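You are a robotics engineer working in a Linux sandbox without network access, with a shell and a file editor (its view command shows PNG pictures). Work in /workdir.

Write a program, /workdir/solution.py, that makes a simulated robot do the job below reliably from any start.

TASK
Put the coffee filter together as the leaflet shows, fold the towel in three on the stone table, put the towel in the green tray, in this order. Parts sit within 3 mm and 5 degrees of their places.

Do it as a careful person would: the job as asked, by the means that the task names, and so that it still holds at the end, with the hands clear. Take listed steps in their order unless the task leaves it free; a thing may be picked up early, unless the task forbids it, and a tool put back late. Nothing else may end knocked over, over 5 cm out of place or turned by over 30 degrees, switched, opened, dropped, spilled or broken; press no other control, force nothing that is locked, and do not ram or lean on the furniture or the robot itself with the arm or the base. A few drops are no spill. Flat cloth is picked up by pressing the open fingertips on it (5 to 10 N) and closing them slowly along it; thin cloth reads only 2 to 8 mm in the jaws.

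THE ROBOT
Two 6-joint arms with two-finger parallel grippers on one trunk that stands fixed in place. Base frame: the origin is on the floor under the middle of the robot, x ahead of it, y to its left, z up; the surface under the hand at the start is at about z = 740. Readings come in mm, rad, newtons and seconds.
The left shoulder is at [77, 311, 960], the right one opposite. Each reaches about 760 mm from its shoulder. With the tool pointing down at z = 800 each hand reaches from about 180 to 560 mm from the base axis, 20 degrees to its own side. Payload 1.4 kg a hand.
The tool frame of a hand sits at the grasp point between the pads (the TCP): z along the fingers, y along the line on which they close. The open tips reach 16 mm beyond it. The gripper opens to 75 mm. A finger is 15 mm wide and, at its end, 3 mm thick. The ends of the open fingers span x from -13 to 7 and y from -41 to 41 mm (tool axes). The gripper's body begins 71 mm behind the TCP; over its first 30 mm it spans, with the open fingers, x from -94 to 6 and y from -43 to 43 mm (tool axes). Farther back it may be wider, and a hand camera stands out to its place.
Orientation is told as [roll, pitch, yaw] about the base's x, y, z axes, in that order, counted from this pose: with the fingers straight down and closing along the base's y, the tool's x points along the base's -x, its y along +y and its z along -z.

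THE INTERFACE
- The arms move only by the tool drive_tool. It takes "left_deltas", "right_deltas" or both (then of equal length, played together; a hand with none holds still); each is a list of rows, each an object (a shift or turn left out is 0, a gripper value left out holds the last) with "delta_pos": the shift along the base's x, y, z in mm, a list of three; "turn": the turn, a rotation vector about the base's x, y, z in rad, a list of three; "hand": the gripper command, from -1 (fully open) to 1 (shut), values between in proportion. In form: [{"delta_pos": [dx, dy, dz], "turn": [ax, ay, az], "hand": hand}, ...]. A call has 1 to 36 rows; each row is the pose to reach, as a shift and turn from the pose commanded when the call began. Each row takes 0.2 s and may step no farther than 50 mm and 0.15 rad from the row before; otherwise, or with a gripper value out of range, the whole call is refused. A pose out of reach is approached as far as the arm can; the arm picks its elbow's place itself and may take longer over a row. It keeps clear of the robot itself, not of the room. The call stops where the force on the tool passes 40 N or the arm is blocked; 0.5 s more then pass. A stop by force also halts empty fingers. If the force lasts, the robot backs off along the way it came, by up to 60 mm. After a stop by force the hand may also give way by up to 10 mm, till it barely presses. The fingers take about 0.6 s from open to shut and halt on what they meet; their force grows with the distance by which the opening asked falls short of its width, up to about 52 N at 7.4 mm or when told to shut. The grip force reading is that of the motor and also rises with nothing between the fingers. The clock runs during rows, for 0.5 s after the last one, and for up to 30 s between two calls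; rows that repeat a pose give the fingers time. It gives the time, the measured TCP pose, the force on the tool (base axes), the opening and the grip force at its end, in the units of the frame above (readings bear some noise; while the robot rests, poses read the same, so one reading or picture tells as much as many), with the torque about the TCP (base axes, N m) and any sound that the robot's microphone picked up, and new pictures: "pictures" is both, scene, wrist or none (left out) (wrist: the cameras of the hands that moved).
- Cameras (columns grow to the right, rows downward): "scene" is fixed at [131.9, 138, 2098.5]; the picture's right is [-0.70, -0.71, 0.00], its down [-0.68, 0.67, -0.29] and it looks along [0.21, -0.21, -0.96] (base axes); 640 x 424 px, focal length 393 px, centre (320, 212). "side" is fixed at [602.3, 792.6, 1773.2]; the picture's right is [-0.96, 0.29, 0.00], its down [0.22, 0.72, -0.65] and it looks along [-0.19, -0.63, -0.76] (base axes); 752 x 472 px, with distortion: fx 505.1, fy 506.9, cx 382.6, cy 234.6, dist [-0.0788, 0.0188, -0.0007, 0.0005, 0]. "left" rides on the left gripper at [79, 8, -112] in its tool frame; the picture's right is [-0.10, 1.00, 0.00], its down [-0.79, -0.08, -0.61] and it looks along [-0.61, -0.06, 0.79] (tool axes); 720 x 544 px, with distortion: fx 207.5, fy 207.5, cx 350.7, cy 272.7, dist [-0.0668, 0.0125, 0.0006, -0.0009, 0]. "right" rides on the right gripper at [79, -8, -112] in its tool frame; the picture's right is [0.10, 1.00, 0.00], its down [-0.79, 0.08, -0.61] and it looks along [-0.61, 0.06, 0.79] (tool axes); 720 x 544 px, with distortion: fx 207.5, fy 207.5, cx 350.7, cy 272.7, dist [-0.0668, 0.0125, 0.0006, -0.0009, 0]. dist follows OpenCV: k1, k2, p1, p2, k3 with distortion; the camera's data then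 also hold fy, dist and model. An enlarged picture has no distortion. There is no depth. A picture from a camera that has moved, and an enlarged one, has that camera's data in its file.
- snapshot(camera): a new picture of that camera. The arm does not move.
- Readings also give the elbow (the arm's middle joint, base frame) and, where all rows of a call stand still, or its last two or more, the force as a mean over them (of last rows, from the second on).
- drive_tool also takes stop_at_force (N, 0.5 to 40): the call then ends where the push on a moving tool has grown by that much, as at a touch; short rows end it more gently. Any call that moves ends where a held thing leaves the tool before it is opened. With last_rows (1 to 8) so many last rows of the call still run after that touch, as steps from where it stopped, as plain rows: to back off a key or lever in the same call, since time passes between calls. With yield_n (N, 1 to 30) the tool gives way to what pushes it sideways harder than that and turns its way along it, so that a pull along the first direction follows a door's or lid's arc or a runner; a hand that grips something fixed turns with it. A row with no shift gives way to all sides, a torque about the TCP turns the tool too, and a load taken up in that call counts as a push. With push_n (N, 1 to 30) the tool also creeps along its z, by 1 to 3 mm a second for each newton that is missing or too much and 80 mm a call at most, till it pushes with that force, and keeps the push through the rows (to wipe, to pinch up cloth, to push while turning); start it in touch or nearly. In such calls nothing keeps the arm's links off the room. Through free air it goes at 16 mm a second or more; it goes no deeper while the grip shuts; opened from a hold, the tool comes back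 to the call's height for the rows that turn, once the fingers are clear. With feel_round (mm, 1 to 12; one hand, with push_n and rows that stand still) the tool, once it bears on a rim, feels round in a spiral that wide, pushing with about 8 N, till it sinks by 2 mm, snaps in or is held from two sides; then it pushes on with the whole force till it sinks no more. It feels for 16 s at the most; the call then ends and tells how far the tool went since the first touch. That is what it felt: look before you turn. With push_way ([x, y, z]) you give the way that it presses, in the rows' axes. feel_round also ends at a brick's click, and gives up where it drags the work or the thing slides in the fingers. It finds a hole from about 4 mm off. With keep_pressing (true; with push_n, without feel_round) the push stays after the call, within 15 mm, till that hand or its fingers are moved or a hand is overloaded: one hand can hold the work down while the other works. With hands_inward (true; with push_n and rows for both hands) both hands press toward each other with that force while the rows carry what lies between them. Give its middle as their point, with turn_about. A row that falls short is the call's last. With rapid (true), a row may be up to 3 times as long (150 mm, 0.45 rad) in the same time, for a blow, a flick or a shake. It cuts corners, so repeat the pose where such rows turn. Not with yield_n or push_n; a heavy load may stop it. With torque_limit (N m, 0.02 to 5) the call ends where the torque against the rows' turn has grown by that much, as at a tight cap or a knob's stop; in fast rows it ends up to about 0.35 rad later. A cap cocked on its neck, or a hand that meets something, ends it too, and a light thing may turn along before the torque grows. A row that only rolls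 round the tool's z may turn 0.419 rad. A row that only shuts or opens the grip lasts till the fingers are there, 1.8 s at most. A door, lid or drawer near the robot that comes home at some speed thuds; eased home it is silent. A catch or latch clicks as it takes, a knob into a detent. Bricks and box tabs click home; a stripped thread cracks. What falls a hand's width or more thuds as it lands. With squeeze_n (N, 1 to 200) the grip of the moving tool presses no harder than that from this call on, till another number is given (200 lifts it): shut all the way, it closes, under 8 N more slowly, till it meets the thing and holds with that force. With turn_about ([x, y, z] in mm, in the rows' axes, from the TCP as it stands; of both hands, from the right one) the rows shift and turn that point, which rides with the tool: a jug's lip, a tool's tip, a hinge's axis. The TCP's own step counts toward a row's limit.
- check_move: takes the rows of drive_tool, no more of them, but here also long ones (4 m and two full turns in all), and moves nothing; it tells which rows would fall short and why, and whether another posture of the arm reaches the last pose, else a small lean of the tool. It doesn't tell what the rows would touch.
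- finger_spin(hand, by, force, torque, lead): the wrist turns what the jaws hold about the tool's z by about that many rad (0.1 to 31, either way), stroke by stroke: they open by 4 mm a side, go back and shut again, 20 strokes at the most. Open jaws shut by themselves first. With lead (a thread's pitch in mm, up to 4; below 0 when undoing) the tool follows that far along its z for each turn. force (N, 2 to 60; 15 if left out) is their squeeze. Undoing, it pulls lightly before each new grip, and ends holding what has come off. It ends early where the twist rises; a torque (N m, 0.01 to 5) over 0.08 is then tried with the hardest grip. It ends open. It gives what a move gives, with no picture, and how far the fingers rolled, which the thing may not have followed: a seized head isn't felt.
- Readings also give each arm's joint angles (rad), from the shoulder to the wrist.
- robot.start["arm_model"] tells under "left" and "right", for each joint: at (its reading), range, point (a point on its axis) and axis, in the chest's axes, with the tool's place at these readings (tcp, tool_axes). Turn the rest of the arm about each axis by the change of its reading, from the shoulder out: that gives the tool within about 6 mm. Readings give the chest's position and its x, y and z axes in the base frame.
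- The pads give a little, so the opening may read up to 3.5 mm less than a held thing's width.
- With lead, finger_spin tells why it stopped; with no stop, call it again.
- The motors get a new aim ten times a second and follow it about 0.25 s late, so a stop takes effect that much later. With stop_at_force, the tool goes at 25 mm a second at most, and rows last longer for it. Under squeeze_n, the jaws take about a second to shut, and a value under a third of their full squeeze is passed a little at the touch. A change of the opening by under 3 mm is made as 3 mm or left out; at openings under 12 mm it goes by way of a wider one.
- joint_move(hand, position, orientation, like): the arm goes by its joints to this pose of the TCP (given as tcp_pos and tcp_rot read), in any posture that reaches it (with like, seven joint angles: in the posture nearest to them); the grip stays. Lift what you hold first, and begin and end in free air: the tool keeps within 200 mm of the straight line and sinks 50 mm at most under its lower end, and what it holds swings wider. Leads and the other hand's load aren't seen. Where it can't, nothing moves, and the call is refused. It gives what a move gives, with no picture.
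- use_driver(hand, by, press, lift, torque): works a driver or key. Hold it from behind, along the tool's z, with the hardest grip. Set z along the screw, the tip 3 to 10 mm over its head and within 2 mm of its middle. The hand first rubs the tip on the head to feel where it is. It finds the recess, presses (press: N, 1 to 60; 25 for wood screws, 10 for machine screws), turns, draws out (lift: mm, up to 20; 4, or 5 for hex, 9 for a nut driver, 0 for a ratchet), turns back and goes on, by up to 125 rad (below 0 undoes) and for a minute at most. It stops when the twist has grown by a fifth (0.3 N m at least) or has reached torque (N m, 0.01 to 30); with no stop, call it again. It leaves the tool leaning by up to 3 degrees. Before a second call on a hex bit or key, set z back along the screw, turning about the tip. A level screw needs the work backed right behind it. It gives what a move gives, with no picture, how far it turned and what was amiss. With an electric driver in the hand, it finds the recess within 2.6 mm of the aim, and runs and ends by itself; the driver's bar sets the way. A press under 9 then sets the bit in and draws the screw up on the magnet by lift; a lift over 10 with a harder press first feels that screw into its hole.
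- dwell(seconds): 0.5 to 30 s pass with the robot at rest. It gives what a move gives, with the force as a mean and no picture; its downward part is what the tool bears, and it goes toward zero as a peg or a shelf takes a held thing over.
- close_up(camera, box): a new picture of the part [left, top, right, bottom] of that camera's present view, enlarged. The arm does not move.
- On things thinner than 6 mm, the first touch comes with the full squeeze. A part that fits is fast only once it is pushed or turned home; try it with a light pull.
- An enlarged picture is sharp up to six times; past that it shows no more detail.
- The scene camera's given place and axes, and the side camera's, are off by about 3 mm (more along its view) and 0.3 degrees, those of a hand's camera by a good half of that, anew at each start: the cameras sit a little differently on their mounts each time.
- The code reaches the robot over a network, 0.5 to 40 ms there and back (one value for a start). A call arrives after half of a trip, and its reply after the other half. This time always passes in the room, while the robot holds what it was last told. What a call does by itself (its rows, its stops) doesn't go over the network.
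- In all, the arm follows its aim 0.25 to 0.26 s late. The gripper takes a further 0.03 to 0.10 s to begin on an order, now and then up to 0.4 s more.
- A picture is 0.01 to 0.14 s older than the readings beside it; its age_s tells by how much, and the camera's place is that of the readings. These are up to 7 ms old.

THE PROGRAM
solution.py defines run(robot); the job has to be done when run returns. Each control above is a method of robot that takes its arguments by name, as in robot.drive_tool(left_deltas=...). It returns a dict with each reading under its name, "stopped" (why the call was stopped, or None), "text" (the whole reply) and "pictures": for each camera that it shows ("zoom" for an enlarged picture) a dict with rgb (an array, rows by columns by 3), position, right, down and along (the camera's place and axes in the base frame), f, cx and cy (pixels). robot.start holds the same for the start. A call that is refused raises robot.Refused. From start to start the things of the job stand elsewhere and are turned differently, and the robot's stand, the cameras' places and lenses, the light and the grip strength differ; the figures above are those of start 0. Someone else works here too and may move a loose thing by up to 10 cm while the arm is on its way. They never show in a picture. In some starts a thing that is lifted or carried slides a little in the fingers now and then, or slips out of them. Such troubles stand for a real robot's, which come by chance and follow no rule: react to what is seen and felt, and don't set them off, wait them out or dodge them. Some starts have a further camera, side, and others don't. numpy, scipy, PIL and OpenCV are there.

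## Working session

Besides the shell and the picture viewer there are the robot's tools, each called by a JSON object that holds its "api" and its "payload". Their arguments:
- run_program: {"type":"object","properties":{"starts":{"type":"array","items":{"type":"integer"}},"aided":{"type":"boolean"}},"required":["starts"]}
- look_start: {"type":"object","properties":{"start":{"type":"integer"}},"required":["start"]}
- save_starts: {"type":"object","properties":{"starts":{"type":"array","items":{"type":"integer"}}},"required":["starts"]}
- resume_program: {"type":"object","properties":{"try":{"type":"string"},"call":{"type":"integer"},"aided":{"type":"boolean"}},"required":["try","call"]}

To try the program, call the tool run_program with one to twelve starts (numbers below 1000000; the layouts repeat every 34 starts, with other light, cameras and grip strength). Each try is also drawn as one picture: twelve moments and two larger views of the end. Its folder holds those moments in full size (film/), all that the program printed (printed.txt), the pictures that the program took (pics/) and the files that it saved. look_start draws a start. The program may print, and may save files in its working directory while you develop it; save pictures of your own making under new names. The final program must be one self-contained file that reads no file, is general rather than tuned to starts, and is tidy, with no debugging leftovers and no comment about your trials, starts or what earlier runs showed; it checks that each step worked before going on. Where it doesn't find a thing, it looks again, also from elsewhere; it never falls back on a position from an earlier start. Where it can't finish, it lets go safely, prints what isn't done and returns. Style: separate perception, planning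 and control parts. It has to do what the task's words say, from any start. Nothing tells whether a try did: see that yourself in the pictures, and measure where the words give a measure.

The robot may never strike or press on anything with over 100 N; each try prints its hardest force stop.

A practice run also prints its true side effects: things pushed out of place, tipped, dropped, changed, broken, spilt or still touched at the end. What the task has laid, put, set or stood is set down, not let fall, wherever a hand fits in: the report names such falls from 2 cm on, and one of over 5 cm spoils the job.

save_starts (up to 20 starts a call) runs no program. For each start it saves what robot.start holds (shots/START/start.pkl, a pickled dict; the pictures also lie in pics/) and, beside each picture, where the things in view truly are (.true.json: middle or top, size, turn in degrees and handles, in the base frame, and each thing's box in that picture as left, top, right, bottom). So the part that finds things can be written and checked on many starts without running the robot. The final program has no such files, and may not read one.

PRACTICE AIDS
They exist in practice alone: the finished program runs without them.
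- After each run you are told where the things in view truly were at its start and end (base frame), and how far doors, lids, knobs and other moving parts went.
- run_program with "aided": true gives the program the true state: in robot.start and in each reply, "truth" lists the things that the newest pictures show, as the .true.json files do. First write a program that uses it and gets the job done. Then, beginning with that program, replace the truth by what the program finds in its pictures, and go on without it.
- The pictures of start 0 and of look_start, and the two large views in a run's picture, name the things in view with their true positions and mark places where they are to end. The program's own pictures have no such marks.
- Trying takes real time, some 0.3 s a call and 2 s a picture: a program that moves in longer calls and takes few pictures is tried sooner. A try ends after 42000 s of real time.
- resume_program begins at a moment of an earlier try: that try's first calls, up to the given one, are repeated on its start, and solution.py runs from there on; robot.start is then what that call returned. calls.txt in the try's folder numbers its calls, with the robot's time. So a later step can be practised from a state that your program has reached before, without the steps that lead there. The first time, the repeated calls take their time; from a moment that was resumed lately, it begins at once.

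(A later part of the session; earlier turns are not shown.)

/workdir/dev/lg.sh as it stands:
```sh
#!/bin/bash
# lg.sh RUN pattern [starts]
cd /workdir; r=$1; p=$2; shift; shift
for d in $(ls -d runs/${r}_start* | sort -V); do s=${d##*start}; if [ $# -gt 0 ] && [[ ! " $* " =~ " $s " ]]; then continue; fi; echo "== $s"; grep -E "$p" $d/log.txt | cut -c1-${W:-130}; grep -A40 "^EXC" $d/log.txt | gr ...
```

{"api": "run_program", "payload": {"starts": [77,78,86,87,88,89,90,91,92,93,94,95], "aided": true}}

```text
start 77: the program ran to its end; ended at 617 s after 496 calls; force stops 0; side effects: none; picture: runs/041_start77/film.png
truly, at the start (base frame, mm): plain filter cup middle [554.0, 297.0, 777.0], turned -171.0 degrees; pierced filter chamber middle [398.0, 247.0, 782.0], turned 94.0 degrees; filter plunger middle [271.0, 202.0, 770.0], turned 70.0 degrees; filter lid middle [291.0, 314.0, 759.0], turned -177.0 degrees; towel middle [346.0, -33.0, 758.0], its own corners [[423.0, -17.0, 741.0], [453.0, -107.0, 741.0], [405.0, -119.0, 772.0], [238.0, -23.0, 750.0]], 25% lying open; stone table top [595.0, -50.0, 740.0], turned -90.0 degrees; towel tray top [453.0, -388.0, 744.0], turned -81.0 degrees; coffee filter board middle [433.0, 249.0, 744.0], turned -86.0 degrees; green tray middle [453.0, -388.0, 751.0], turned -81.0 degrees
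truly, at the end (base frame, mm): plain filter cup middle [482.0, 276.0, 777.0], turned -172.0 degrees; pierced filter chamber middle [481.0, 276.0, 833.0], turned 99.0 degrees; filter plunger middle [481.0, 277.0, 831.0], turned 148.0 degrees; filter lid middle [482.0, 276.0, 873.0], turned 122.0 degrees; towel middle [429.0, -394.0, 749.0], its own corners [[286.0, -355.0, 745.0], [566.0, -330.0, 745.0], [578.0, -435.0, 756.0], [307.0, -474.0, 764.0]], 34% lying open; stone table top [595.0, -50.0, 740.0], turned -90.0 degrees; towel tray top [452.0, -387.0, 744.0], turned -80.0 degrees; green tray middle [452.0, -387.0, 751.0], turned -80.0 degrees; coffee filter board middle [433.0, 249.0, 744.0], turned -86.0 degrees

start 78: the program ran to its end; ended at 946 s after 664 calls; force stops 0; side effects: none; picture: runs/041_start78/film.png
truly, at the start (base frame, mm): plain filter cup middle [511.0, 220.0, 777.0], turned -24.0 degrees; pierced filter chamber middle [294.0, 216.0, 782.0], turned -155.0 degrees; filter plunger middle [509.0, 129.0, 771.0], turned 77.0 degrees; filter lid middle [414.0, 207.0, 761.0], turned 88.0 degrees; towel middle [448.0, -122.0, 766.0], its own corners [[490.0, -137.0, 741.0], [479.0, -233.0, 741.0], [466.0, -190.0, 757.0], [443.0, 1.0, 741.0]], 18% lying open; stone table top [545.0, -100.0, 740.0], turned -90.0 degrees; towel tray top [386.0, -439.0, 744.0], turned -104.0 degrees; coffee filter board middle [379.0, 208.0, 744.0], turned -92.0 degrees; green tray middle [386.0, -439.0, 751.0], turned -104.0 degrees
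truly, at the end (base frame, mm): plain filter cup middle [474.0, 242.0, 777.0], turned -6.0 degrees; pierced filter chamber middle [474.0, 242.0, 833.0], turned -150.0 degrees; filter plunger middle [473.0, 243.0, 831.0], turned 90.0 degrees; filter lid middle [475.0, 242.0, 873.0], turned 49.0 degrees; towel middle [376.0, -423.0, 752.0], its own corners [[531.0, -410.0, 745.0], [266.0, -334.0, 745.0], [221.0, -454.0, 758.0], [468.0, -493.0, 748.0]], 35% lying open; stone table top [545.0, -100.0, 740.0], turned -90.0 degrees; towel tray top [385.0, -435.0, 744.0], turned -103.0 degrees; green tray middle [385.0, -435.0, 751.0], turned -103.0 degrees; coffee filter board middle [379.0, 208.0, 744.0], turned -92.0 degrees

start 86: the program ran to its end; ended at 931 s after 646 calls; force stops 0; side effects: none; picture: runs/041_start86/film.png
truly, at the start (base frame, mm): plain filter cup middle [522.0, 301.0, 777.0], turned 0.0 degrees; pierced filter chamber middle [450.0, 219.0, 778.0], turned 78.0 degrees; filter plunger middle [273.0, 354.0, 773.0], turned -101.0 degrees; filter lid middle [354.0, 268.0, 761.0], turned 75.0 degrees; towel middle [335.0, 17.0, 764.0], its own corners [[394.0, 20.0, 741.0], [385.0, -72.0, 741.0], [361.0, -94.0, 742.0], [269.0, 21.0, 757.0]], 18% lying open; stone table top [545.0, 0.0, 740.0], turned -90.0 degrees; towel tray top [370.0, -239.0, 744.0], turned -105.0 degrees; coffee filter board middle [385.0, 307.0, 744.0], turned -94.0 degrees; green tray middle [370.0, -239.0, 751.0], turned -105.0 degrees
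truly, at the end (base frame, mm): plain filter cup middle [491.0, 306.0, 777.0], turned 13.0 degrees; pierced filter chamber middle [491.0, 306.0, 833.0], turned 92.0 degrees; filter plunger middle [490.0, 306.0, 831.0], turned -165.0 degrees; filter lid middle [491.0, 306.0, 873.0], turned 83.0 degrees; towel middle [368.0, 68.0, 742.0], its own corners [[521.0, 198.0, 741.0], [474.0, -61.0, 741.0], [374.0, -70.0, 758.0], [369.0, 183.0, 743.0]], 65% lying open; stone table top [545.0, 0.0, 740.0], turned -90.0 degrees; towel tray top [370.0, -239.0, 744.0], turned -105.0 degrees; coffee filter board middle [385.0, 307.0, 744.0], turned -94.0 degrees; green tray middle [370.0, -239.0, 751.0], turned -105.0 degrees

start 87: the program ran to its end; ended at 666 s after 519 calls; force stops 0; side effects: none; picture: runs/041_start87/film.png
truly, at the start (base frame, mm): plain filter cup middle [247.0, 187.0, 774.0], turned -2.0 degrees; pierced filter chamber middle [344.0, 297.0, 782.0], turned 2.0 degrees; filter plunger middle [257.0, 329.0, 773.0], turned 26.0 degrees; filter lid middle [422.0, 345.0, 758.0], turned 4.0 degrees; towel middle [381.0, -62.0, 764.0], its own corners [[422.0, -56.0, 741.0], [394.0, -155.0, 741.0], [406.0, -154.0, 761.0], [314.0, -8.0, 773.0]], 18% lying open; stone table top [545.0, -50.0, 740.0], turned -90.0 degrees; towel tray top [380.0, -394.0, 744.0], turned -85.0 degrees; coffee filter board middle [349.0, 267.0, 744.0], turned -90.0 degrees; green tray middle [380.0, -394.0, 751.0], turned -85.0 degrees
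truly, at the end (base frame, mm): plain filter cup middle [409.0, 265.0, 777.0], turned 13.0 degrees; pierced filter chamber middle [409.0, 265.0, 833.0], turned -8.0 degrees; filter plunger middle [408.0, 265.0, 831.0], turned -48.0 degrees; filter lid middle [410.0, 265.0, 873.0], turned -9.0 degrees; towel middle [371.0, -25.0, 743.0], its own corners [[410.0, 120.0, 748.0], [438.0, -160.0, 760.0], [325.0, -167.0, 741.0], [313.0, 98.0, 741.0]], 35% lying open; stone table top [545.0, -50.0, 740.0], turned -90.0 degrees; towel tray top [380.0, -394.0, 744.0], turned -85.0 degrees; coffee filter board middle [349.0, 267.0, 744.0], turned -90.0 degrees; green tray middle [380.0, -394.0, 751.0], turned -85.0 degrees

start 88: the program ran to its end; ended at 890 s after 628 calls; force stops 0; side effects: none; picture: runs/041_start88/film.png
truly, at the start (base frame, mm): plain filter cup middle [465.0, 304.0, 777.0], turned -28.0 degrees; pierced filter chamber middle [340.0, 330.0, 779.0], turned 102.0 degrees; filter plunger middle [297.0, 217.0, 773.0], turned 76.0 degrees; filter lid middle [392.0, 197.0, 761.0], turned -38.0 degrees; towel middle [502.0, -46.0, 761.0], its own corners [[542.0, -58.0, 741.0], [490.0, -134.0, 745.0], [522.0, -134.0, 763.0], [519.0, 75.0, 741.0]], 19% lying open; stone table top [595.0, -50.0, 740.0], turned -90.0 degrees; towel tray top [427.0, -310.0, 744.0], turned -94.0 degrees; coffee filter board middle [403.0, 258.0, 744.0], turned -83.0 degrees; green tray middle [427.0, -310.0, 751.0], turned -94.0 degrees
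truly, at the end (base frame, mm): plain filter cup middle [467.0, 304.0, 777.0], turned -28.0 degrees; pierced filter chamber middle [468.0, 303.0, 833.0], turned 96.0 degrees; filter plunger middle [466.0, 303.0, 831.0], turned 79.0 degrees; filter lid middle [468.0, 303.0, 873.0], turned -23.0 degrees; towel middle [353.0, -13.0, 743.0], its own corners [[426.0, -135.0, 744.0], [378.0, 137.0, 741.0], [293.0, 122.0, 741.0], [299.0, -157.0, 750.0]], 36% lying open; stone table top [595.0, -50.0, 740.0], turned -90.0 degrees; towel tray top [428.0, -311.0, 744.0], turned -93.0 degrees; green tray middle [428.0, -311.0, 751.0], turned -93.0 degrees; coffee filter board middle [403.0, 258.0, 744.0], turned -83.0 degrees

start 89: the program ran to its end; ended at 971 s after 710 calls; force stops 0; side effects: checked towel is still touched; picture: runs/041_start89/film.png
truly, at the start (base frame, mm): plain filter cup middle [505.0, 349.0, 777.0], turned 122.0 degrees; pierced filter chamber middle [379.0, 295.0, 782.0], turned -157.0 degrees; filter plunger middle [305.0, 430.0, 771.0], turned 129.0 degrees; filter lid middle [268.0, 295.0, 758.0], turned -113.0 degrees; towel middle [484.0, 71.0, 764.0], its own corners [[532.0, 61.0, 741.0], [515.0, -48.0, 741.0], [507.0, -15.0, 758.0], [495.0, 210.0, 741.0]], 21% lying open; stone table top [595.0, 50.0, 740.0], turned -90.0 degrees; towel tray top [421.0, -183.0, 744.0], turned -88.0 degrees; green tray middle [421.0, -183.0, 751.0], turned -88.0 degrees; coffee filter board middle [432.0, 350.0, 744.0], turned -93.0 degrees
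truly, at the end (base frame, mm): plain filter cup middle [473.0, 349.0, 777.0], turned 121.0 degrees; pierced filter chamber middle [474.0, 349.0, 833.0], turned -152.0 degrees; filter plunger middle [472.0, 349.0, 831.0], turned 106.0 degrees; filter lid middle [475.0, 349.0, 873.0], turned -26.0 degrees; towel middle [359.0, 103.0, 756.0], its own corners [[301.0, -17.0, 835.0], [321.0, 207.0, 747.0], [482.0, 253.0, 741.0], [486.0, -11.0, 741.0]], 62% lying open; stone table top [595.0, 50.0, 740.0], turned -90.0 degrees; towel tray top [421.0, -183.0, 744.0], turned -88.0 degrees; green tray middle [421.0, -183.0, 751.0], turned -88.0 degrees; coffee filter board middle [433.0, 350.0, 744.0], turned -93.0 degrees

start 90: the program ran to its end; ended at 562 s after 426 calls; force stops 0; side effects: none; picture: runs/041_start90/film.png
truly, at the start (base frame, mm): plain filter cup middle [549.0, 227.0, 777.0], turned -105.0 degrees; pierced filter chamber middle [441.0, 234.0, 782.0], turned 107.0 degrees; filter plunger middle [300.0, 336.0, 771.0], turned 175.0 degrees; filter lid middle [278.0, 183.0, 758.0], turned -88.0 degrees; towel middle [459.0, -85.0, 767.0], its own corners [[502.0, -104.0, 741.0], [451.0, -160.0, 741.0], [502.0, -169.0, 756.0], [407.0, -60.0, 799.0]], 15% lying open; stone table top [595.0, -50.0, 740.0], turned -90.0 degrees; towel tray top [420.0, -320.0, 744.0], turned -72.0 degrees; green tray middle [420.0, -320.0, 751.0], turned -72.0 degrees; coffee filter board middle [430.0, 260.0, 744.0], turned -90.0 degrees
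truly, at the end (base frame, mm): plain filter cup middle [473.0, 300.0, 777.0], turned -81.0 degrees; pierced filter chamber middle [473.0, 301.0, 833.0], turned 78.0 degrees; filter plunger middle [474.0, 301.0, 831.0], turned 145.0 degrees; filter lid middle [474.0, 301.0, 873.0], turned -26.0 degrees; towel middle [436.0, -300.0, 749.0], its own corners [[550.0, -203.0, 745.0], [289.0, -288.0, 755.0], [335.0, -414.0, 748.0], [590.0, -312.0, 754.0]], 36% lying open; stone table top [595.0, -50.0, 740.0], turned -90.0 degrees; towel tray top [423.0, -319.0, 744.0], turned -71.0 degrees; green tray middle [423.0, -319.0, 751.0], turned -71.0 degrees; coffee filter board middle [430.0, 260.0, 744.0], turned -90.0 degrees

start 91: the program ran to its end; ended at 481 s after 398 calls; force stops 0; side effects: none; picture: runs/041_start91/film.png
truly, at the start (base frame, mm): plain filter cup middle [553.0, 230.0, 774.0], turned -28.0 degrees; pierced filter chamber middle [332.0, 367.0, 782.0], turned -103.0 degrees; filter plunger middle [265.0, 301.0, 773.0], turned -110.0 degrees; filter lid middle [434.0, 310.0, 761.0], turned 80.0 degrees; towel middle [421.0, -11.0, 763.0], its own corners [[475.0, -23.0, 741.0], [427.0, -109.0, 741.0], [452.0, -87.0, 771.0], [406.0, 109.0, 741.0]], 20% lying open; stone table top [545.0, 0.0, 740.0], turned -90.0 degrees; towel tray top [361.0, -253.0, 744.0], turned -102.0 degrees; coffee filter board middle [400.0, 316.0, 744.0], turned -100.0 degrees; green tray middle [361.0, -253.0, 751.0], turned -102.0 degrees
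truly, at the end (base frame, mm): plain filter cup middle [512.0, 294.0, 777.0], turned -19.0 degrees; pierced filter chamber middle [513.0, 294.0, 833.0], turned -135.0 degrees; filter plunger middle [511.0, 294.0, 831.0], turned -176.0 degrees; filter lid middle [514.0, 294.0, 873.0], turned 92.0 degrees; towel middle [377.0, -248.0, 749.0], its own corners [[499.0, -329.0, 768.0], [227.0, -286.0, 756.0], [244.0, -171.0, 746.0], [525.0, -209.0, 745.0]], 33% lying open; stone table top [545.0, 0.0, 740.0], turned -90.0 degrees; towel tray top [361.0, -257.0, 744.0], turned -101.0 degrees; coffee filter board middle [400.0, 316.0, 744.0], turned -100.0 degrees; green tray middle [361.0, -257.0, 751.0], turned -101.0 degrees

start 92: the program ran to its end; ended at 1022 s after 787 calls; force stops 0; side effects: none; picture: runs/041_start92/film.png
truly, at the start (base frame, mm): plain filter cup middle [516.0, 311.0, 777.0], turned 38.0 degrees; pierced filter chamber middle [267.0, 263.0, 782.0], turned -90.0 degrees; filter plunger middle [360.0, 230.0, 771.0], turned -90.0 degrees; filter lid middle [406.0, 310.0, 761.0], turned 94.0 degrees; towel middle [425.0, -60.0, 767.0], its own corners [[469.0, -68.0, 741.0], [435.0, -156.0, 741.0], [451.0, -133.0, 765.0], [351.0, 12.0, 741.0]], 17% lying open; stone table top [545.0, -50.0, 740.0], turned -90.0 degrees; towel tray top [377.0, -311.0, 744.0], turned -83.0 degrees; coffee filter board middle [371.0, 308.0, 744.0], turned -86.0 degrees; green tray middle [377.0, -311.0, 751.0], turned -83.0 degrees
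truly, at the end (base frame, mm): plain filter cup middle [483.0, 344.0, 777.0], turned 45.0 degrees; pierced filter chamber middle [483.0, 344.0, 833.0], turned -27.0 degrees; filter plunger middle [482.0, 344.0, 831.0], turned -69.0 degrees; filter lid middle [479.0, 344.0, 877.0], turned 76.0 degrees; towel middle [370.0, -3.0, 743.0], its own corners [[527.0, 122.0, 744.0], [492.0, -123.0, 741.0], [394.0, -126.0, 747.0], [380.0, 148.0, 754.0]], 66% lying open; stone table top [545.0, -50.0, 740.0], turned -90.0 degrees; towel tray top [383.0, -310.0, 744.0], turned -80.0 degrees; coffee filter board middle [372.0, 308.0, 744.0], turned -86.0 degrees; green tray middle [383.0, -310.0, 751.0], turned -80.0 degrees

start 93: the program ran to its end; ended at 487 s after 393 calls; force stops 0; side effects: none; picture: runs/041_start93/film.png
truly, at the start (base frame, mm): plain filter cup middle [517.0, 305.0, 777.0], turned -135.0 degrees; pierced filter chamber middle [271.0, 292.0, 779.0], turned 89.0 degrees; filter plunger middle [323.0, 214.0, 773.0], turned -86.0 degrees; filter lid middle [416.0, 193.0, 761.0], turned 110.0 degrees; towel middle [495.0, -51.0, 763.0], its own corners [[541.0, -52.0, 741.0], [520.0, -154.0, 741.0], [537.0, -134.0, 766.0], [507.0, 54.0, 741.0]], 22% lying open; stone table top [595.0, -50.0, 740.0], turned -90.0 degrees; towel tray top [403.0, -402.0, 744.0], turned -77.0 degrees; coffee filter board middle [397.0, 234.0, 744.0], turned -80.0 degrees; green tray middle [403.0, -402.0, 751.0], turned -77.0 degrees
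truly, at the end (base frame, mm): plain filter cup middle [486.0, 272.0, 777.0], turned -137.0 degrees; pierced filter chamber middle [485.0, 272.0, 833.0], turned 75.0 degrees; filter plunger middle [484.0, 271.0, 831.0], turned -72.0 degrees; filter lid middle [419.0, 252.0, 762.0], turned -108.0 degrees; towel middle [373.0, -425.0, 750.0], its own corners [[521.0, -448.0, 756.0], [258.0, -518.0, 772.0], [230.0, -417.0, 745.0], [483.0, -329.0, 745.0]], 34% lying open; stone table top [595.0, -50.0, 740.0], turned -90.0 degrees; towel tray top [396.0, -401.0, 744.0], turned -77.0 degrees; green tray middle [396.0, -401.0, 751.0], turned -77.0 degrees; coffee filter board middle [397.0, 234.0, 744.0], turned -80.0 degrees

start 94: the program ran to its end; ended at 644 s after 493 calls; force stops 0; side effects: none; picture: runs/041_start94/film.png
truly, at the start (base frame, mm): plain filter cup middle [471.0, 193.0, 775.0], turned 101.0 degrees; pierced filter chamber middle [300.0, 181.0, 780.0], turned -120.0 degrees; filter plunger middle [266.0, 315.0, 770.0], turned 42.0 degrees; filter lid middle [468.0, 271.0, 761.0], turned 94.0 degrees; towel middle [447.0, -4.0, 765.0], its own corners [[497.0, -13.0, 741.0], [463.0, -102.0, 741.0], [459.0, -91.0, 743.0], [472.0, 127.0, 741.0]], 20% lying open; stone table top [595.0, -50.0, 740.0], turned -90.0 degrees; towel tray top [384.0, -338.0, 744.0], turned -92.0 degrees; coffee filter board middle [433.0, 269.0, 744.0], turned -86.0 degrees; green tray middle [384.0, -338.0, 751.0], turned -92.0 degrees
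truly, at the end (base frame, mm): plain filter cup middle [398.0, 265.0, 777.0], turned 111.0 degrees; pierced filter chamber middle [397.0, 266.0, 833.0], turned -96.0 degrees; filter plunger middle [398.0, 265.0, 831.0], turned -40.0 degrees; filter lid middle [397.0, 266.0, 873.0], turned 47.0 degrees; towel middle [402.0, -340.0, 750.0], its own corners [[275.0, -415.0, 750.0], [541.0, -383.0, 746.0], [543.0, -288.0, 745.0], [261.0, -283.0, 752.0]], 34% lying open; stone table top [595.0, -50.0, 740.0], turned -90.0 degrees; towel tray top [389.0, -337.0, 744.0], turned -91.0 degrees; green tray middle [389.0, -337.0, 751.0], turned -91.0 degrees; coffee filter board middle [433.0, 269.0, 744.0], turned -86.0 degrees

start 95: the program ran to its end; ended at 470 s after 398 calls; force stops 0; side effects: none; picture: runs/041_start95/film.png
truly, at the start (base frame, mm): plain filter cup middle [561.0, 306.0, 777.0], turned 25.0 degrees; pierced filter chamber middle [379.0, 333.0, 779.0], turned 113.0 degrees; filter plunger middle [323.0, 207.0, 773.0], turned 38.0 degrees; filter lid middle [463.0, 280.0, 761.0], turned 111.0 degrees; towel middle [450.0, -65.0, 763.0], its own corners [[494.0, -65.0, 741.0], [452.0, -147.0, 741.0], [484.0, -141.0, 759.0], [450.0, 40.0, 741.0]], 20% lying open; stone table top [595.0, -50.0, 740.0], turned -90.0 degrees; towel tray top [430.0, -336.0, 744.0], turned -86.0 degrees; coffee filter board middle [430.0, 267.0, 744.0], turned -69.0 degrees; green tray middle [430.0, -336.0, 751.0], turned -86.0 degrees
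truly, at the end (base frame, mm): plain filter cup middle [388.0, 256.0, 777.0], turned 97.0 degrees; pierced filter chamber middle [389.0, 257.0, 833.0], turned 98.0 degrees; filter lid middle [390.0, 256.0, 873.0], turned 130.0 degrees; towel middle [395.0, -336.0, 750.0], its own corners [[537.0, -388.0, 749.0], [274.0, -419.0, 760.0], [257.0, -314.0, 746.0], [511.0, -270.0, 757.0]], 34% lying open; stone table top [595.0, -50.0, 740.0], turned -90.0 degrees; towel tray top [424.0, -334.0, 744.0], turned -86.0 degrees; coffee filter board middle [430.0, 267.0, 744.0], turned -69.0 degrees; green tray middle [424.0, -334.0, 751.0], turned -86.0 degrees
```

```bash
cd /workdir; W=190 dev/lg.sh 041 'TROUBLE|PACKET|TRAY|DRAWN|DONE|FILTERFAIL|Not done|WIPE.*(fold|tray)'
```

```text
== 77
WIPE #432 fold [1.8, 2.1] span 221 hem before 229 after 275 z [19 16]
PACKET #437 t523 flaw 6 true [3 8 6 6] hems 280 275 288 x 129 out 412 at [ -1 356] z 19
TRAY #437-449 off [0 1] turn -0 z 751.0
PACKET #453 t548 flaw 5 true [3 8 6 6] hems 280 275 288 x 127 out 153 at [   0 -178] z 19
DRAWN [2.8, 3.1] True
WIPE #467 into_tray [2.8, 3.1] span 213 hem before 211 after 271 z [16 29]
PACKET #472 t577 flaw 7 true [ 3 11 10  7] hems 281 271 283 x 135 out -7 at [20  8] z 29
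TRAY #472-484 off [2 0] turn 1 z 751.0
PACKET #492 t611 flaw 7 true [ 3 11  9  5] hems 281 273 282 x 133 out -7 at [-21  -3] z 24
DONE t617 towel 365
== 78
WIPE #362 fold [2.0, 1.6] span 221 hem before 213 after 241 z [4 2]
PACKET #367 t415 flaw 121 true [12  9 29 12] hems 280 241 289 x 128 out 434 at [-123  370] z 4
WIPE #574 fold [2.4, 2.0] span 223 hem before 210 after 246 z [16  3]
PACKET #579 t797 flaw 37 true [12 25 15 30] hems 283 246 297 x 142 out 430 at [-104  371] z 16
WIPE #595 fold [2.4, 2.0] span 225 hem before 222 after 250 z [19  3]
PACKET #600 t835 flaw 8 true [15 11  6 32] hems 281 250 287 x 130 out 393 at [-105  329] z 19
TRAY #600-612 off [-11   6] turn -3 z 751.0
PACKET #616 t862 flaw 8 true [15 11  6 32] hems 281 250 287 x 130 out 154 at [ -15 -176] z 19
TRAY #616-628 off [-6  3] turn -1 z 751.0
PACKET #632 t887 flaw 8 true [15 11  6 32] hems 281 250 287 x 130 out 157 at [ -10 -181] z 19
DRAWN [3.6, 2.8] True
WIPE #646 into_tray [3.6, 2.8] span 208 hem before 210 after 251 z [18  8]
PACKET #651 t919 flaw 18 true [12 19  6 35] hems 271 251 282 x 146 out -10 at [14 -9] z 18
TRAY #651-663 off [-5  0] turn -0 z 751.0
    spy=Spy(robot); _job(spy); print('DONE t%d towel %d'%(spy.t,spy.t-DEV.get('t0',0)))
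run>run>run>run>from_table>dev_sv>    if self.rig.robot.t>DEV.get('limit',1e9): raise SystemError('time')>SystemError: time>
== 86
WIPE #514 fold [2.8, 1.8] span 212 hem before 202 after 216 z [3 3]
PACKET #519 t732 flaw 113 true [17 18 38 34] hems 279 216 287 x 130 out 334 at [-59 272] z 11
    spy=Spy(robot); _job(spy); print('DONE t%d towel %d'%(spy.t,spy.t-DEV.get('t0',0)))
run>run>run>run>from_table>dev_sv>    if self.rig.robot.t>DEV.get('limit',1e9): raise SystemError('time')>SystemError: time>
== 87
WIPE #315 fold [1.9, 1.9] span 217 hem before 202 after 264 z [20 26]
PACKET #320 t369 flaw 43 true [13 20 14 18] hems 264 265 289 x 135 out 449 at [ 20 397] z 26
WIPE #466 fold [1.8, 1.9] span 222 hem before 223 after 281 z [ 8 20]
PACKET #471 t632 flaw 14 true [13  8  7 18] hems 281 265 291 x 132 out 423 at [ 32 368] z 20
TROUBLE #471 the hand has no room to slide the tray run>from_table>into_tray>slide_tray>way
PACKET #475 t635 flaw 12 true [13  8  7 18] hems 281 265 291 x 132 out 423 at [ 31 368] z 20
TROUBLE #475 the hand has no room to slide the tray run>from_table>into_tray>slide_tray>way
PACKET #479 t638 flaw 14 true [13  8  7 18] hems 281 265 291 x 132 out 423 at [ 32 368] z 20
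TROUBLE #479 the hand has no room to slide the tray run>from_table>into_tray>slide_tray>way
PACKET #483 t641 flaw 14 true [13  8  7 18] hems 281 265 291 x 132 out 423 at [ 32 369] z 20
TROUBLE #483 the hand has no room to slide the tray run>from_table>into_tray>slide_tray>way
PACKET #487 t643 flaw 14 true [13  8  7 18] hems 281 265 291 x 132 out 423 at [ 32 368] z 20
TROUBLE #487 the hand has no room to slide the tray run>from_table>into_tray>slide_tray>way
PACKET #491 t646 flaw 14 true [13  8  7 18] hems 281 265 291 x 132 out 423 at [ 32 368] z 20
TROUBLE #491 the hand has no room to slide the tray run>from_table>into_tray>slide_tray>way
PACKET #495 t649 flaw 14 true [13  8  7 18] hems 281 265 291 x 132 out 423 at [ 32 368] z 20
TROUBLE #495 the hand has no room to slide the tray run>from_table>into_tray>slide_tray>way
PACKET #499 t651 flaw 14 true [13  8  7 18] hems 281 265 291 x 132 out 423 at [ 32 369] z 20
TROUBLE #499 the hand has no room to slide the tray run>from_table>into_tray>slide_tray>way
PACKET #503 t654 flaw 14 true [13  8  7 18] hems 281 265 291 x 132 out 423 at [ 32 368] z 20
TROUBLE #503 the hand has no room to slide the tray run>from_table>into_tray>slide_tray>way
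PACKET #507 t657 flaw 14 true [13  8  7 18] hems 281 265 291 x 132 out 423 at [ 32 368] z 20
TROUBLE #507 the hand has no room to slide the tray run>from_table>into_tray>slide_tray>way
PACKET #511 t660 flaw 14 true [13  8  7 18] hems 281 265 291 x 132 out 423 at [ 32 369] z 20
TROUBLE #511 the hand has no room to slide the tray run>from_table>into_tray>slide_tray>way
PACKET #515 t662 flaw 14 true [13  8  7 18] hems 281 265 291 x 132 out 424 at [ 32 368] z 20
TROUBLE #515 the hand has no room to slide the tray run>from_table>into_tray>slide_tray>way
PACKET #519 t665 flaw 14 true [13  8  7 18] hems 281 265 291 x 132 out 423 at [ 32 369] z 20
TROUBLE #519 the hand has no room to slide the tray run>from_table>into_tray>slide_tray>way
Not done: fold the towel and put it in the tray. Reason: the hand has no room to slide the tray.
DONE t665 towel 432
== 88
WIPE #494 fold [2.0, 2.0] span 218 hem before 216 after 272 z [9 4]
PACKET #499 t667 flaw 8 true [ 6  7  2 12] hems 277 272 288 x 132 out 350 at [-87 294] z 9
TRAY #499-511 off [-5 -1] turn -0 z 751.0
PACKET #515 t696 flaw 7 true [ 6  7  2 12] hems 277 272 288 x 131 out 163 at [ -10 -185] z 9
DRAWN [3.0, 2.7] True
WIPE #529 into_tray [3.0, 2.7] span 214 hem before 214 after 275 z [13  5]
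PACKET #534 t725 flaw 13 true [5 2 2 8] hems 278 275 287 x 140 out -6 at [  0 -13] z 13
TRAY #534-546 off [4 1] turn 1 z 751.0
PACKET #550 t752 flaw 78 true [6 2 3 9] hems 279 272 281 x 139 out -11 at [ 4 10] z 12
WIPE #626 fold [2.2, 1.9] span 218 hem before 217 after 276 z [4 1]
    spy=Spy(robot); _job(spy); print('DONE t%d towel %d'%(spy.t,spy.t-DEV.get('t0',0)))
run>run>run>run>from_table>dev_sv>    if self.rig.robot.t>DEV.get('limit',1e9): raise SystemError('time')>SystemError: time>
== 89
TROUBLE #317 the hands have no room to lay the towel run>from_both_hands>lift>go>first_fit
    spy=Spy(robot); _job(spy); print('DONE t%d towel %d'%(spy.t,spy.t-DEV.get('t0',0)))
run>run>run>run>dev_g>    if J.rig.robot.t>DEV.get('limit',1e9)+60: raise SystemError('time')>SystemError: time>
== 90
WIPE #366 fold [2.1, 1.8] span 216 hem before 230 after 263 z [4 5]
PACKET #371 t475 flaw 4 true [6 3 9 9] hems 274 263 286 x 129 out 378 at [ 68 321] z 11
TRAY #371-383 off [-1  3] turn 0 z 751.0
PACKET #387 t501 flaw 5 true [6 3 9 9] hems 274 263 286 x 129 out 150 at [ -10 -175] z 11
DRAWN [2.7, 3.0] True
WIPE #401 into_tray [2.7, 3.0] span 217 hem before 216 after 275 z [ 8 14]
PACKET #406 t530 flaw 10 true [5 4 4 4] hems 275 275 287 x 138 out -5 at [-20 -11] z 14
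TRAY #406-418 off [3 0] turn 1 z 751.0
PACKET #422 t556 flaw 12 true [6 4 4 5] hems 274 274 288 x 140 out -2 at [23 11] z 15
DONE t562 towel 340
== 91
WIPE #338 fold [2.0, 1.8] span 236 hem before 234 after 279 z [12 15]
PACKET #343 t396 flaw 13 true [0 4 4 0] hems 279 281 288 x 130 out 329 at [-34 274] z 15
TRAY #343-355 off [-2  7] turn -0 z 751.0
PACKET #359 t420 flaw 12 true [0 4 4 0] hems 279 281 288 x 130 out 148 at [  4 171] z 15
DRAWN [4.0, 2.8] True
WIPE #373 into_tray [4.0, 2.8] span 207 hem before 205 after 275 z [35 14]
PACKET #378 t449 flaw 12 true [6 4 6 3] hems 275 282 286 x 137 out -7 at [12 15] z 35
TRAY #378-390 off [-3 -2] turn -1 z 751.0
PACKET #394 t474 flaw 10 true [4 4 6 3] hems 275 283 284 x 137 out -13 at [15  9] z 28
DONE t480 towel 230
== 92
WIPE #540 fold [2.6, 2.2] span 216 hem before 216 after 254 z [13  3]
PACKET #545 t620 flaw 13 true [ 3 28 14 11] hems 254 283 296 x 131 out 378 at [ 15 319] z 13
TRAY #545-557 off [0 2] turn -0 z 751.0
PACKET #561 t645 flaw 13 true [ 3 28 14 11] hems 254 283 295 x 131 out 159 at [  0 183] z 13
DRAWN [1.9, 3.1] True
WIPE #574 into_tray [1.9, 3.1] span 220 hem before 219 after 259 z [10  5]
PACKET #579 t675 flaw 163 true [102  40  20  98] hems 259 270 294 x 291 out 118 at [-13  14] z 45
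TRAY #579-591 off [2 0] turn 3 z 751.0
WIPE #668 fold [2.2, 2.2] span 218 hem before 197 after 232 z [20 14]
PACKET #673 t824 flaw 67 true [15 38 12 11] hems 232 277 286 x 127 out 376 at [ 50 321] z 20
    spy=Spy(robot); _job(spy); print('DONE t%d towel %d'%(spy.t,spy.t-DEV.get('t0',0)))
run>run>run>run>from_table>dev_sv>    if self.rig.robot.t>DEV.get('limit',1e9): raise SystemError('time')>SystemError: time>
== 93
WIPE #334 fold [2.2, 1.9] span 218 hem before 219 after 269 z [19 23]
PACKET #339 t397 flaw 16 true [ 5 12  8  7] hems 269 283 301 x 136 out 453 at [ 33 383] z 23
TRAY #339-351 off [1 4] turn -0 z 751.0
PACKET #355 t423 flaw 16 true [ 5 12  8  7] hems 269 283 301 x 136 out 163 at [ -3 183] z 23
DRAWN [3.5, 14.6] True
WIPE #368 into_tray [3.5, 14.6] span 223 hem before 217 after 269 z [16 36]
PACKET #373 t456 flaw 6 true [ 5 12 12  7] hems 269 265 287 x 133 out 2 at [-21 -22] z 36
TRAY #373-385 off [-8  3] turn -1 z 751.0
PACKET #389 t480 flaw 6 true [ 4 11 12  5] hems 272 267 288 x 134 out 0 at [-20 -20] z 32
DONE t486 towel 238
== 94
WIPE #320 fold [2.5, 1.4] span 215 hem before 225 after 260 z [12 13]
PACKET #325 t363 flaw 38 true [ 6 16 13 14] hems 284 260 285 x 140 out 372 at [-12 318] z 13
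WIPE #434 fold [2.2, 1.8] span 220 hem before 221 after 271 z [14  7]
PACKET #439 t561 flaw 15 true [ 4 16 15  1] hems 271 281 290 x 132 out 385 at [ -4 327] z 14
TRAY #439-451 off [1 1] turn 1 z 751.0
PACKET #455 t585 flaw 14 true [ 4 16 15  1] hems 271 281 289 x 131 out 160 at [  0 183] z 14
DRAWN [3.4, 2.5] True
WIPE #468 into_tray [3.4, 2.5] span 216 hem before 217 after 268 z [10  7]
PACKET #473 t614 flaw 16 true [ 7 16 15  2] hems 268 281 291 x 140 out 0 at [22 -4] z 13
TRAY #473-485 off [3 0] turn 1 z 751.0
PACKET #489 t638 flaw 16 true [ 7 17 16  3] hems 267 282 289 x 140 out -7 at [17 -3] z 12
DONE t644 towel 412
== 95
WIPE #338 fold [2.5, 1.9] span 210 hem before 211 after 274 z [17  9]
PACKET #343 t383 flaw 10 true [16  8  4 21] hems 274 280 293 x 136 out 389 at [-28 333] z 17
TRAY #343-355 off [0 4] turn -2 z 751.0
PACKET #359 t408 flaw 10 true [16  8  4 21] hems 274 280 293 x 137 out 161 at [   0 -182] z 17
DRAWN [2.6, 6.6] True
WIPE #373 into_tray [2.6, 6.6] span 213 hem before 208 after 260 z [ 7 27]
PACKET #378 t438 flaw 11 true [ 8 17 13 15] hems 260 256 277 x 139 out -6 at [24  0] z 27
TRAY #378-390 off [-6  3] turn -1 z 751.0
PACKET #394 t464 flaw 13 true [ 5 14 12 13] hems 265 258 285 x 141 out -3 at [-23   0] z 20
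DONE t469 towel 231
```

```bash
cd /workdir; W=200 dev/lg.sh 041 'NOTE|CHECKPOINT filter' 92 93 95; echo; tail -12 runs/041_start93/log.txt | cut -c1-220; cat dev/fl.py
```

```text
== 92
NOTE #137 slip_on [2.1 0.2 2. ] {'cha': ([4, 1, 60], 7)} cup [471. 344. 777.] 0
NOTE #219 lower_into [-1.  -0.3  4.3] {'cha': ([-1, 0, 56], 0), 'plu': ([-1, 0, 58], 2)} cup [471. 343. 777.] 0
NOTE #286 slip_on [3.8 0.  5.5] {'cha': ([4, 0, 56], 2), 'plu': ([2, 0, 54], 2), 'lid': ([4, 0, 99], 13)} cup [477. 344. 778.] 2
NOTE #315 slip_on [ 4.5 -1.4  5.5] {'cha': ([4, 0, 56], 3), 'plu': ([3, 0, 54], 3), 'lid': ([4, 0, 99], 16)} cup [481. 344. 778.] 3
NOTE #354 slip_on [5.3 1.6 4.4] {'cha': ([5, 1, 55], 4), 'plu': ([5, 1, 53], 4), 'lid': ([6, 1, 99], 15)} cup [487. 344. 779.] 4
NOTE #359 END 0 {'cha': ([0, 0, 56], 0), 'plu': ([-1, 0, 54], 0), 'lid': ([-4, 0, 100], 34)} cup [483. 344. 777.] 0
CHECKPOINT filter 361
run>run>run>run>from_table>dev_sv>    if self.rig.robot.t>DEV.get('limit',1e9): raise SystemError('time')>SystemError: time>
== 93
NOTE #162 slip_on [1.3 0.6 2.3] {'cha': ([3, 1, 60], 6)} cup [486. 271. 777.] 0
NOTE #205 lower_into [-0.5 -0.5  4.8] {'cha': ([-1, 0, 56], 0), 'plu': ([0, 0, 58], 2)} cup [486. 272. 777.] 0
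NOTE #248 END 0 {'cha': ([-1, 0, 56], 0), 'plu': ([-2, -1, 54], 0)} cup [486. 272. 777.] 0
CHECKPOINT filter 250
== 95
NOTE #136 slip_on [ 2.2 -0.2  1.8] {'cha': ([5, 1, 60], 7)} cup [393. 255. 777.] 0
NOTE #197 lower_into [0.1 0.1 4. ] {'cha': ([-1, 0, 56], 0), 'plu': ([0, 0, 57], 3)} cup [392. 255. 777.] 0
NOTE #249 slip_on [ 3.6 -0.7  1. ] {'cha': ([1, 0, 56], 1), 'plu': ([2, 1, 54], 1), 'lid': ([2, 0, 97], 3)} cup [388. 256. 777.] 1
NOTE #254 END 0 {'cha': ([1, 1, 56], 0), 'plu': ([2, 1, 54], 0), 'lid': ([2, 0, 96], 0)} cup [388. 256. 777.] 0
CHECKPOINT filter 256

#382 t=476/637 r[2] [375.2, -315.4, 948.5] F[1.9, -0.2, 0.7] op 44.8 
#383 t=478/638 r[7] [176.1, -334.8, 1023.8] F[-0.3, 0.1, -1.2] op 44.8 
TRAY #373-385 off [-8  3] turn -1 z 751.0
#386 t=480/639 l[1] [185.8, 320.1, 1028.7] F[0.3, -0.3, 0.5] op 44.8 
CHECKPOINT f_386 386
LOOK #389 survF [[-39, -396, 16], [-303, -459, 32], [-329, -358, 5], [-73, -276, 5]] [125, 272, 108, 267] 0.34 772.0 hems [(283, 2, 16, 0)] 
PACKET #389 t480 flaw 6 true [ 4 11 12  5] hems 272 267 288 x 134 out 0 at [-20 -20] z 32
#390 t=484/643 l[7] [466.6, 275.8, 951.7] F[-2.5, 1.4, -1.4] op 74.8 
TRACK #392 lid seen 1.00 moved [-0.4 -1.8  0.7] tilt 0.4/142 err [ 59.3  21.3 111.2]
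STEP in_place ['lid'] True built 4 []
#393 t=487/645 l[8] [190.9, 321.8, 1036.2] F[-1.0, -1.8, -0.5] op 74.8 
DONE t486 towel 238
TN={'cup':'plain filter cup','chamber':'pierced filter chamber','plunger':'filter plunger','lid':'filter lid'}
_track=Sight.track; FD={'ims':{},'J':None}
def track(self,guess,*a,**kw):
    p=_track(self,guess,*a,**kw); J=FD['J']; spy=J.rig.robot; n=spy.n; view=self.view
    if n not in FD['ims']: FD['ims']={n:np.clip(view.rgb*1.4,0,255).astype(np.uint8),'k':0}; FD['rec']=[]
    im=FD['ims'][n]; k=FD['ims']['k']; FD['ims']['k']+=1
    for q,col in ((guess,(255,255,0)),(p,(0,255,0) if p.seen>.3 else (255,0,0))):
        R=turn_onto(UP,q.axis)
        for u in view.project(q.centre+at(heading(np.arange(0,6.28,.2))*q.kind.radius,0)@R.T): cv2.circle(im,(int(u[0]),int(u[1])),2,col,-1)
    cv2.putText(im,'%d #%d %s %.2f t%.1f'%(start_no(),n,p.kind.name,p.seen,np.degrees(p.tilt)),(5,58+28*k),0,.9,(255,255,255),2); cv2.imwrite('p_%03d.jpg'%n,im[...,::-1])
    t=spy.truth.get(TN[p.kind.name]); e=p.point(p.kind.height/2)-t['centre']-toff(J.bench) if t else None
    if p.seen>.25 or a[0]<10: print('TRACK #%d'%n,p.kind.name,'seen %.2f'%p.seen,'moved',p.centre-guess.centre,'tilt %.1f/%s'%(np.degrees(p.tilt),t and t['tilt']),'err',e)
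    FD['rec'].append((guess,a,p))
    if FD.get('save'): pickle.dump((view,J.bench.table_colours[J.side],FD['rec'],dict(spy.truth),toff(J.bench),J.arm.pose),open('p_%03d.pkl'%n,'wb'))
    return p
Sight.track=track
def note(J,tag,x=0,side=False):
    T=J.rig.robot.truth
    if not T: return
    c=np.array(T[TN['cup']]['centre']); 
    if side: side_view(J.rig.robot,c+[0,0,60],70); cv2.imwrite('s_%03d.png'%J.rig.robot.n,J.rig.robot.last['pictures']['zoom']['rgb'][...,::-1])
    else: J.rig.robot.snapshot(camera=J.side)
    c=np.array(T[TN['cup']]['centre'])
    print('NOTE #%d'%J.rig.robot.n,tag,np.round(x,1),{n[:3]:((np.array(T[TN[n]]['centre'])-c).astype(int).tolist(),T[TN[n]]['tilt']) for n in TN if n!='cup' and TN[n] in T and norm((np.array(T[TN[n]]['centre'])-c)[:2])<30},'cup',c,T[TN['cup']]['tilt'])
def logged(cls,name):
    f=getattr(cls,name)
    def g(s,*a,**k):
        r=f(s,*a,**k); print('STEP',name,[getattr(getattr(x,'kind',x),'name','') for x in a[:1]],r if isinstance(r,(bool,np.bool_)) else '','built',s.built,[k.name for k in s.loose]); return r
    setattr(cls,name,g)
for _n in ('survey','add','relocate','leave','in_place'): logged(FilterJob,_n)
_knob=Sight.shows_knob
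def shows_knob(self,p):
    r=_knob(self,p); n=FD['J'].rig.robot.n; pickle.dump((self.view,FD['J'].bench.table_colours[FD['J'].side],p),open('k_%03d.pkl'%n,'wb')); print('STEP knob',r); return r
Sight.shows_knob=shows_knob
for _n in ('slip_on','lower_into'):
    def _w(f,n=_n):
        def g(J,*a):
            h,u=f(J,*a)
            note(J,n,-99 if h is None or u is None else (J.placed(h).point(0)-u.point(h.kind.seat-u.kind.seat))); return h,u
        return g
    setattr(FilterJob,_n,_w(getattr(FilterJob,_n)))
```

View /workdir/runs/041_start93/film.png

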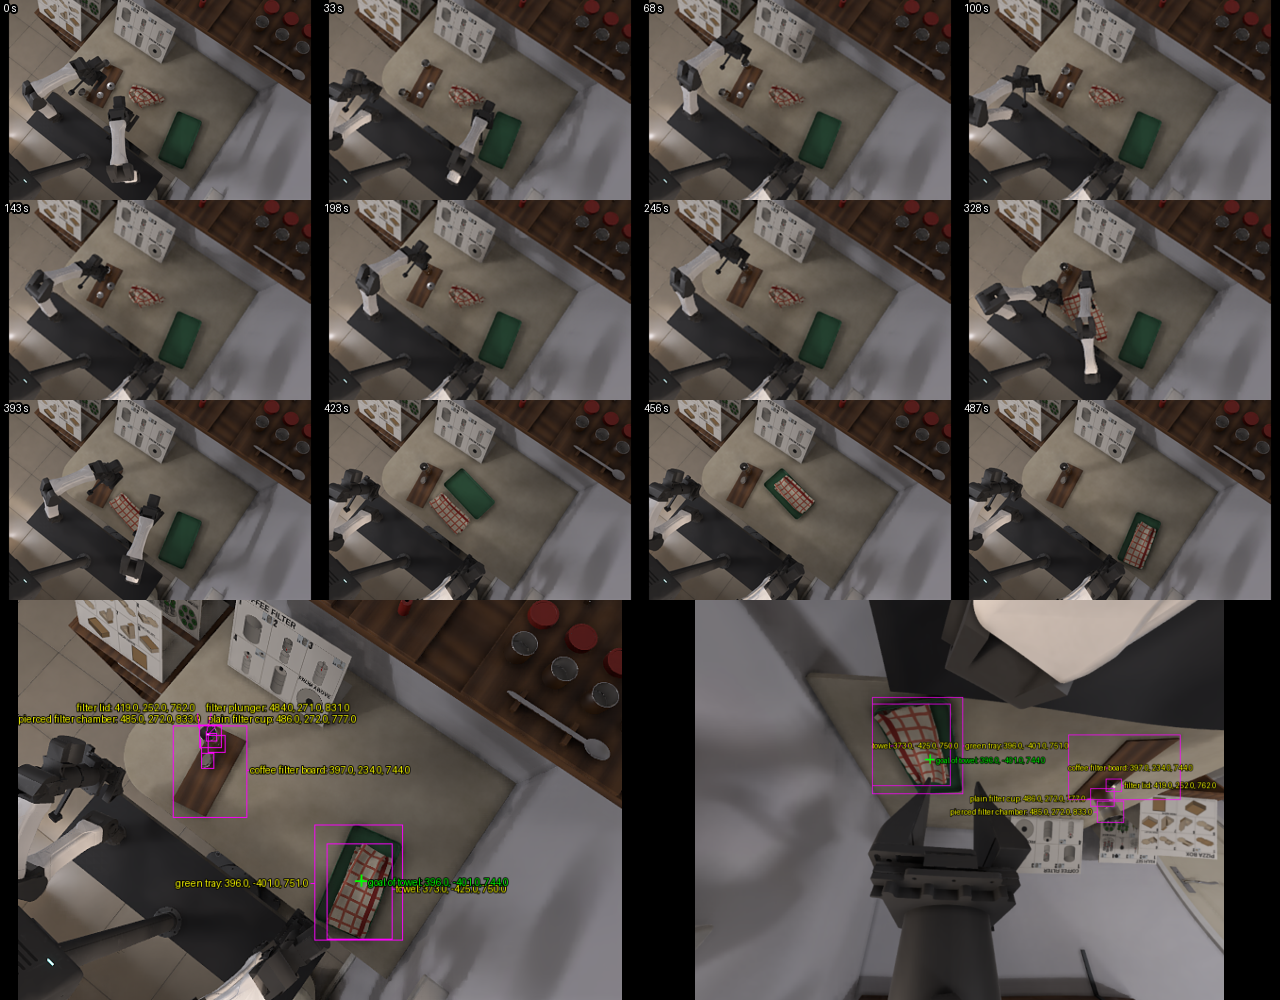

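```bash
cd /workdir; awk '/^#20[6-9]|^#2[1-4][0-9]|TRACK #2[0-4]|STEP/' runs/041_start93/log.txt | sed -n '/#206/,$p' | cut -c1-250 | head -70; ls runs/041_start93/p_2[2-4]*
```

```text
#206 t=202/197 l[2] [482.1, 273.9, 868.5] F[2.2, 0.1, 0.6] op 19.7 
#207 t=203/199 l[5] [479.0, 274.3, 914.0] F[0.6, 0.1, -1.1] op 19.7 
TRACK #209 chamber seen 0.94 moved [ 0.5 -0.   0.8] tilt 0.4/0 err [-7.5  3.5  0.6]
#210 t=205/201 l[1] [464.5, 278.7, 932.3] F[4.6, -1.3, 0.7] op 75.1 
STEP knob True
STEP in_place ['plunger'] True built 2 ['lid']
STEP leave ['plunger'] True built 3 ['lid']
STEP add ['plunger'] True built 3 ['lid']
#214 t=208/204 l[7] [403.8, 191.5, 811.5] F[0.0, 0.5, 1.9] op 38.3 
TRACK #216 lid seen 1.00 moved [ 0.6  0.5 -1.8] tilt 0.3/0 err [-6.9  2.7  1.6]
#217 t=210/206 l[1] [407.9, 195.5, 808.1] F[-1.9, 0.3, 1.3] op 38.3 
#219 t=213/208 l[3] [408.5, 195.7, 782.7] F[1.0, 0.4, 1.8] op 38.3 {'stop_at_force': 12.0}
#221 t=214/209 l[1] [408.8, 194.3, 782.3] F[0.1, -0.5, 1.4] op 38.3 
#223 t=218/212 l[1] [408.7, 193.3, 781.5] F[0.3, 0.5, 0.6] op 14.6 {'squeeze_n': 20.0}
#224 t=219/213 l[2] [408.7, 193.4, 781.5] F[0.8, 1.9, 2.3] op 14.3 {'squeeze_n': 45.0}
#225 t=220/214 l[2] [408.5, 195.0, 803.8] F[0.4, 0.1, -1.8] op 14.3 
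TRACK #227 lid seen 0.84 moved [-0.3  1.7  0.3] tilt 2.3/2 err [-5.8  3.9  1.9]
#228 t=223/219 l[8] [438.1, 231.4, 927.1] F[-0.9, -0.1, -0.4] op 0.0  heard: thud stopped in row 6 (left hand): the held thing left the tool; the commanded pose is now the measured one
#229 t=224/220 l[4] [481.1, 272.1, 928.7] F[-4.0, 0.2, -0.7] op 0.0 
#231 t=226/221 l[2] [479.7, 272.7, 928.3] F[0.9, -1.0, 1.3] op 38.1 
#232 t=228/222 l[3] [482.7, 272.8, 960.1] F[0.0, -0.8, -2.2] op 38.1 
STEP add ['lid'] False built 3 []
#233 t=230/224 l[9] [187.1, 318.6, 1033.8] F[-0.6, 0.1, 1.6] op 38.1 
#236 t=233/226 l[6] [398.9, 236.5, 932.7] F[-3.0, 0.8, 0.2] op 75.1 
TRACK #238 lid seen 0.80 moved [-6.1 -3.4 18.2] tilt 36.8/142 err [-10.5   8.2  14.2]
#239 t=236/229 l[7] [398.1, 219.8, 932.3] F[-2.1, 0.8, -0.6] op 75.1 
TRACK #241 lid seen 0.57 moved [-3.3 -4.3 15.6] tilt 34.0/142 err [-7.9  7.  11.7]
#242 t=240/233 l[15] [404.1, 243.7, 932.4] F[-2.5, -1.0, -0.4] op 75.1 
TRACK #244 lid seen 1.00 moved [-4.1 -1.1 19.6] tilt 17.8/142 err [-9.3  7.4 16.3]
#245 t=244/236 l[10] [473.3, 290.5, 934.1] F[-4.1, -0.1, -1.9] op 75.1 
TRACK #247 chamber seen 1.00 moved [-2.7  2.7  2.6] tilt 0.1/0 err [-7.   3.5  0.6]
TRACK #247 lid seen 1.00 moved [-2.6  3.2  1.6] tilt 0.1/142 err [ 59.   23.5 110.6]
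STEP in_place ['lid'] True built 3 []
STEP survey []  built 4 []
#249 t=248/240 l[9] [184.0, 321.1, 1031.4] F[1.3, -0.6, 0.8] op 75.1 
STEP in_place ['lid'] True built 4 []
runs/041_start93/p_227.jpg
runs/041_start93/p_238.jpg
runs/041_start93/p_241.jpg
runs/041_start93/p_244.jpg
runs/041_start93/p_247.jpg
```

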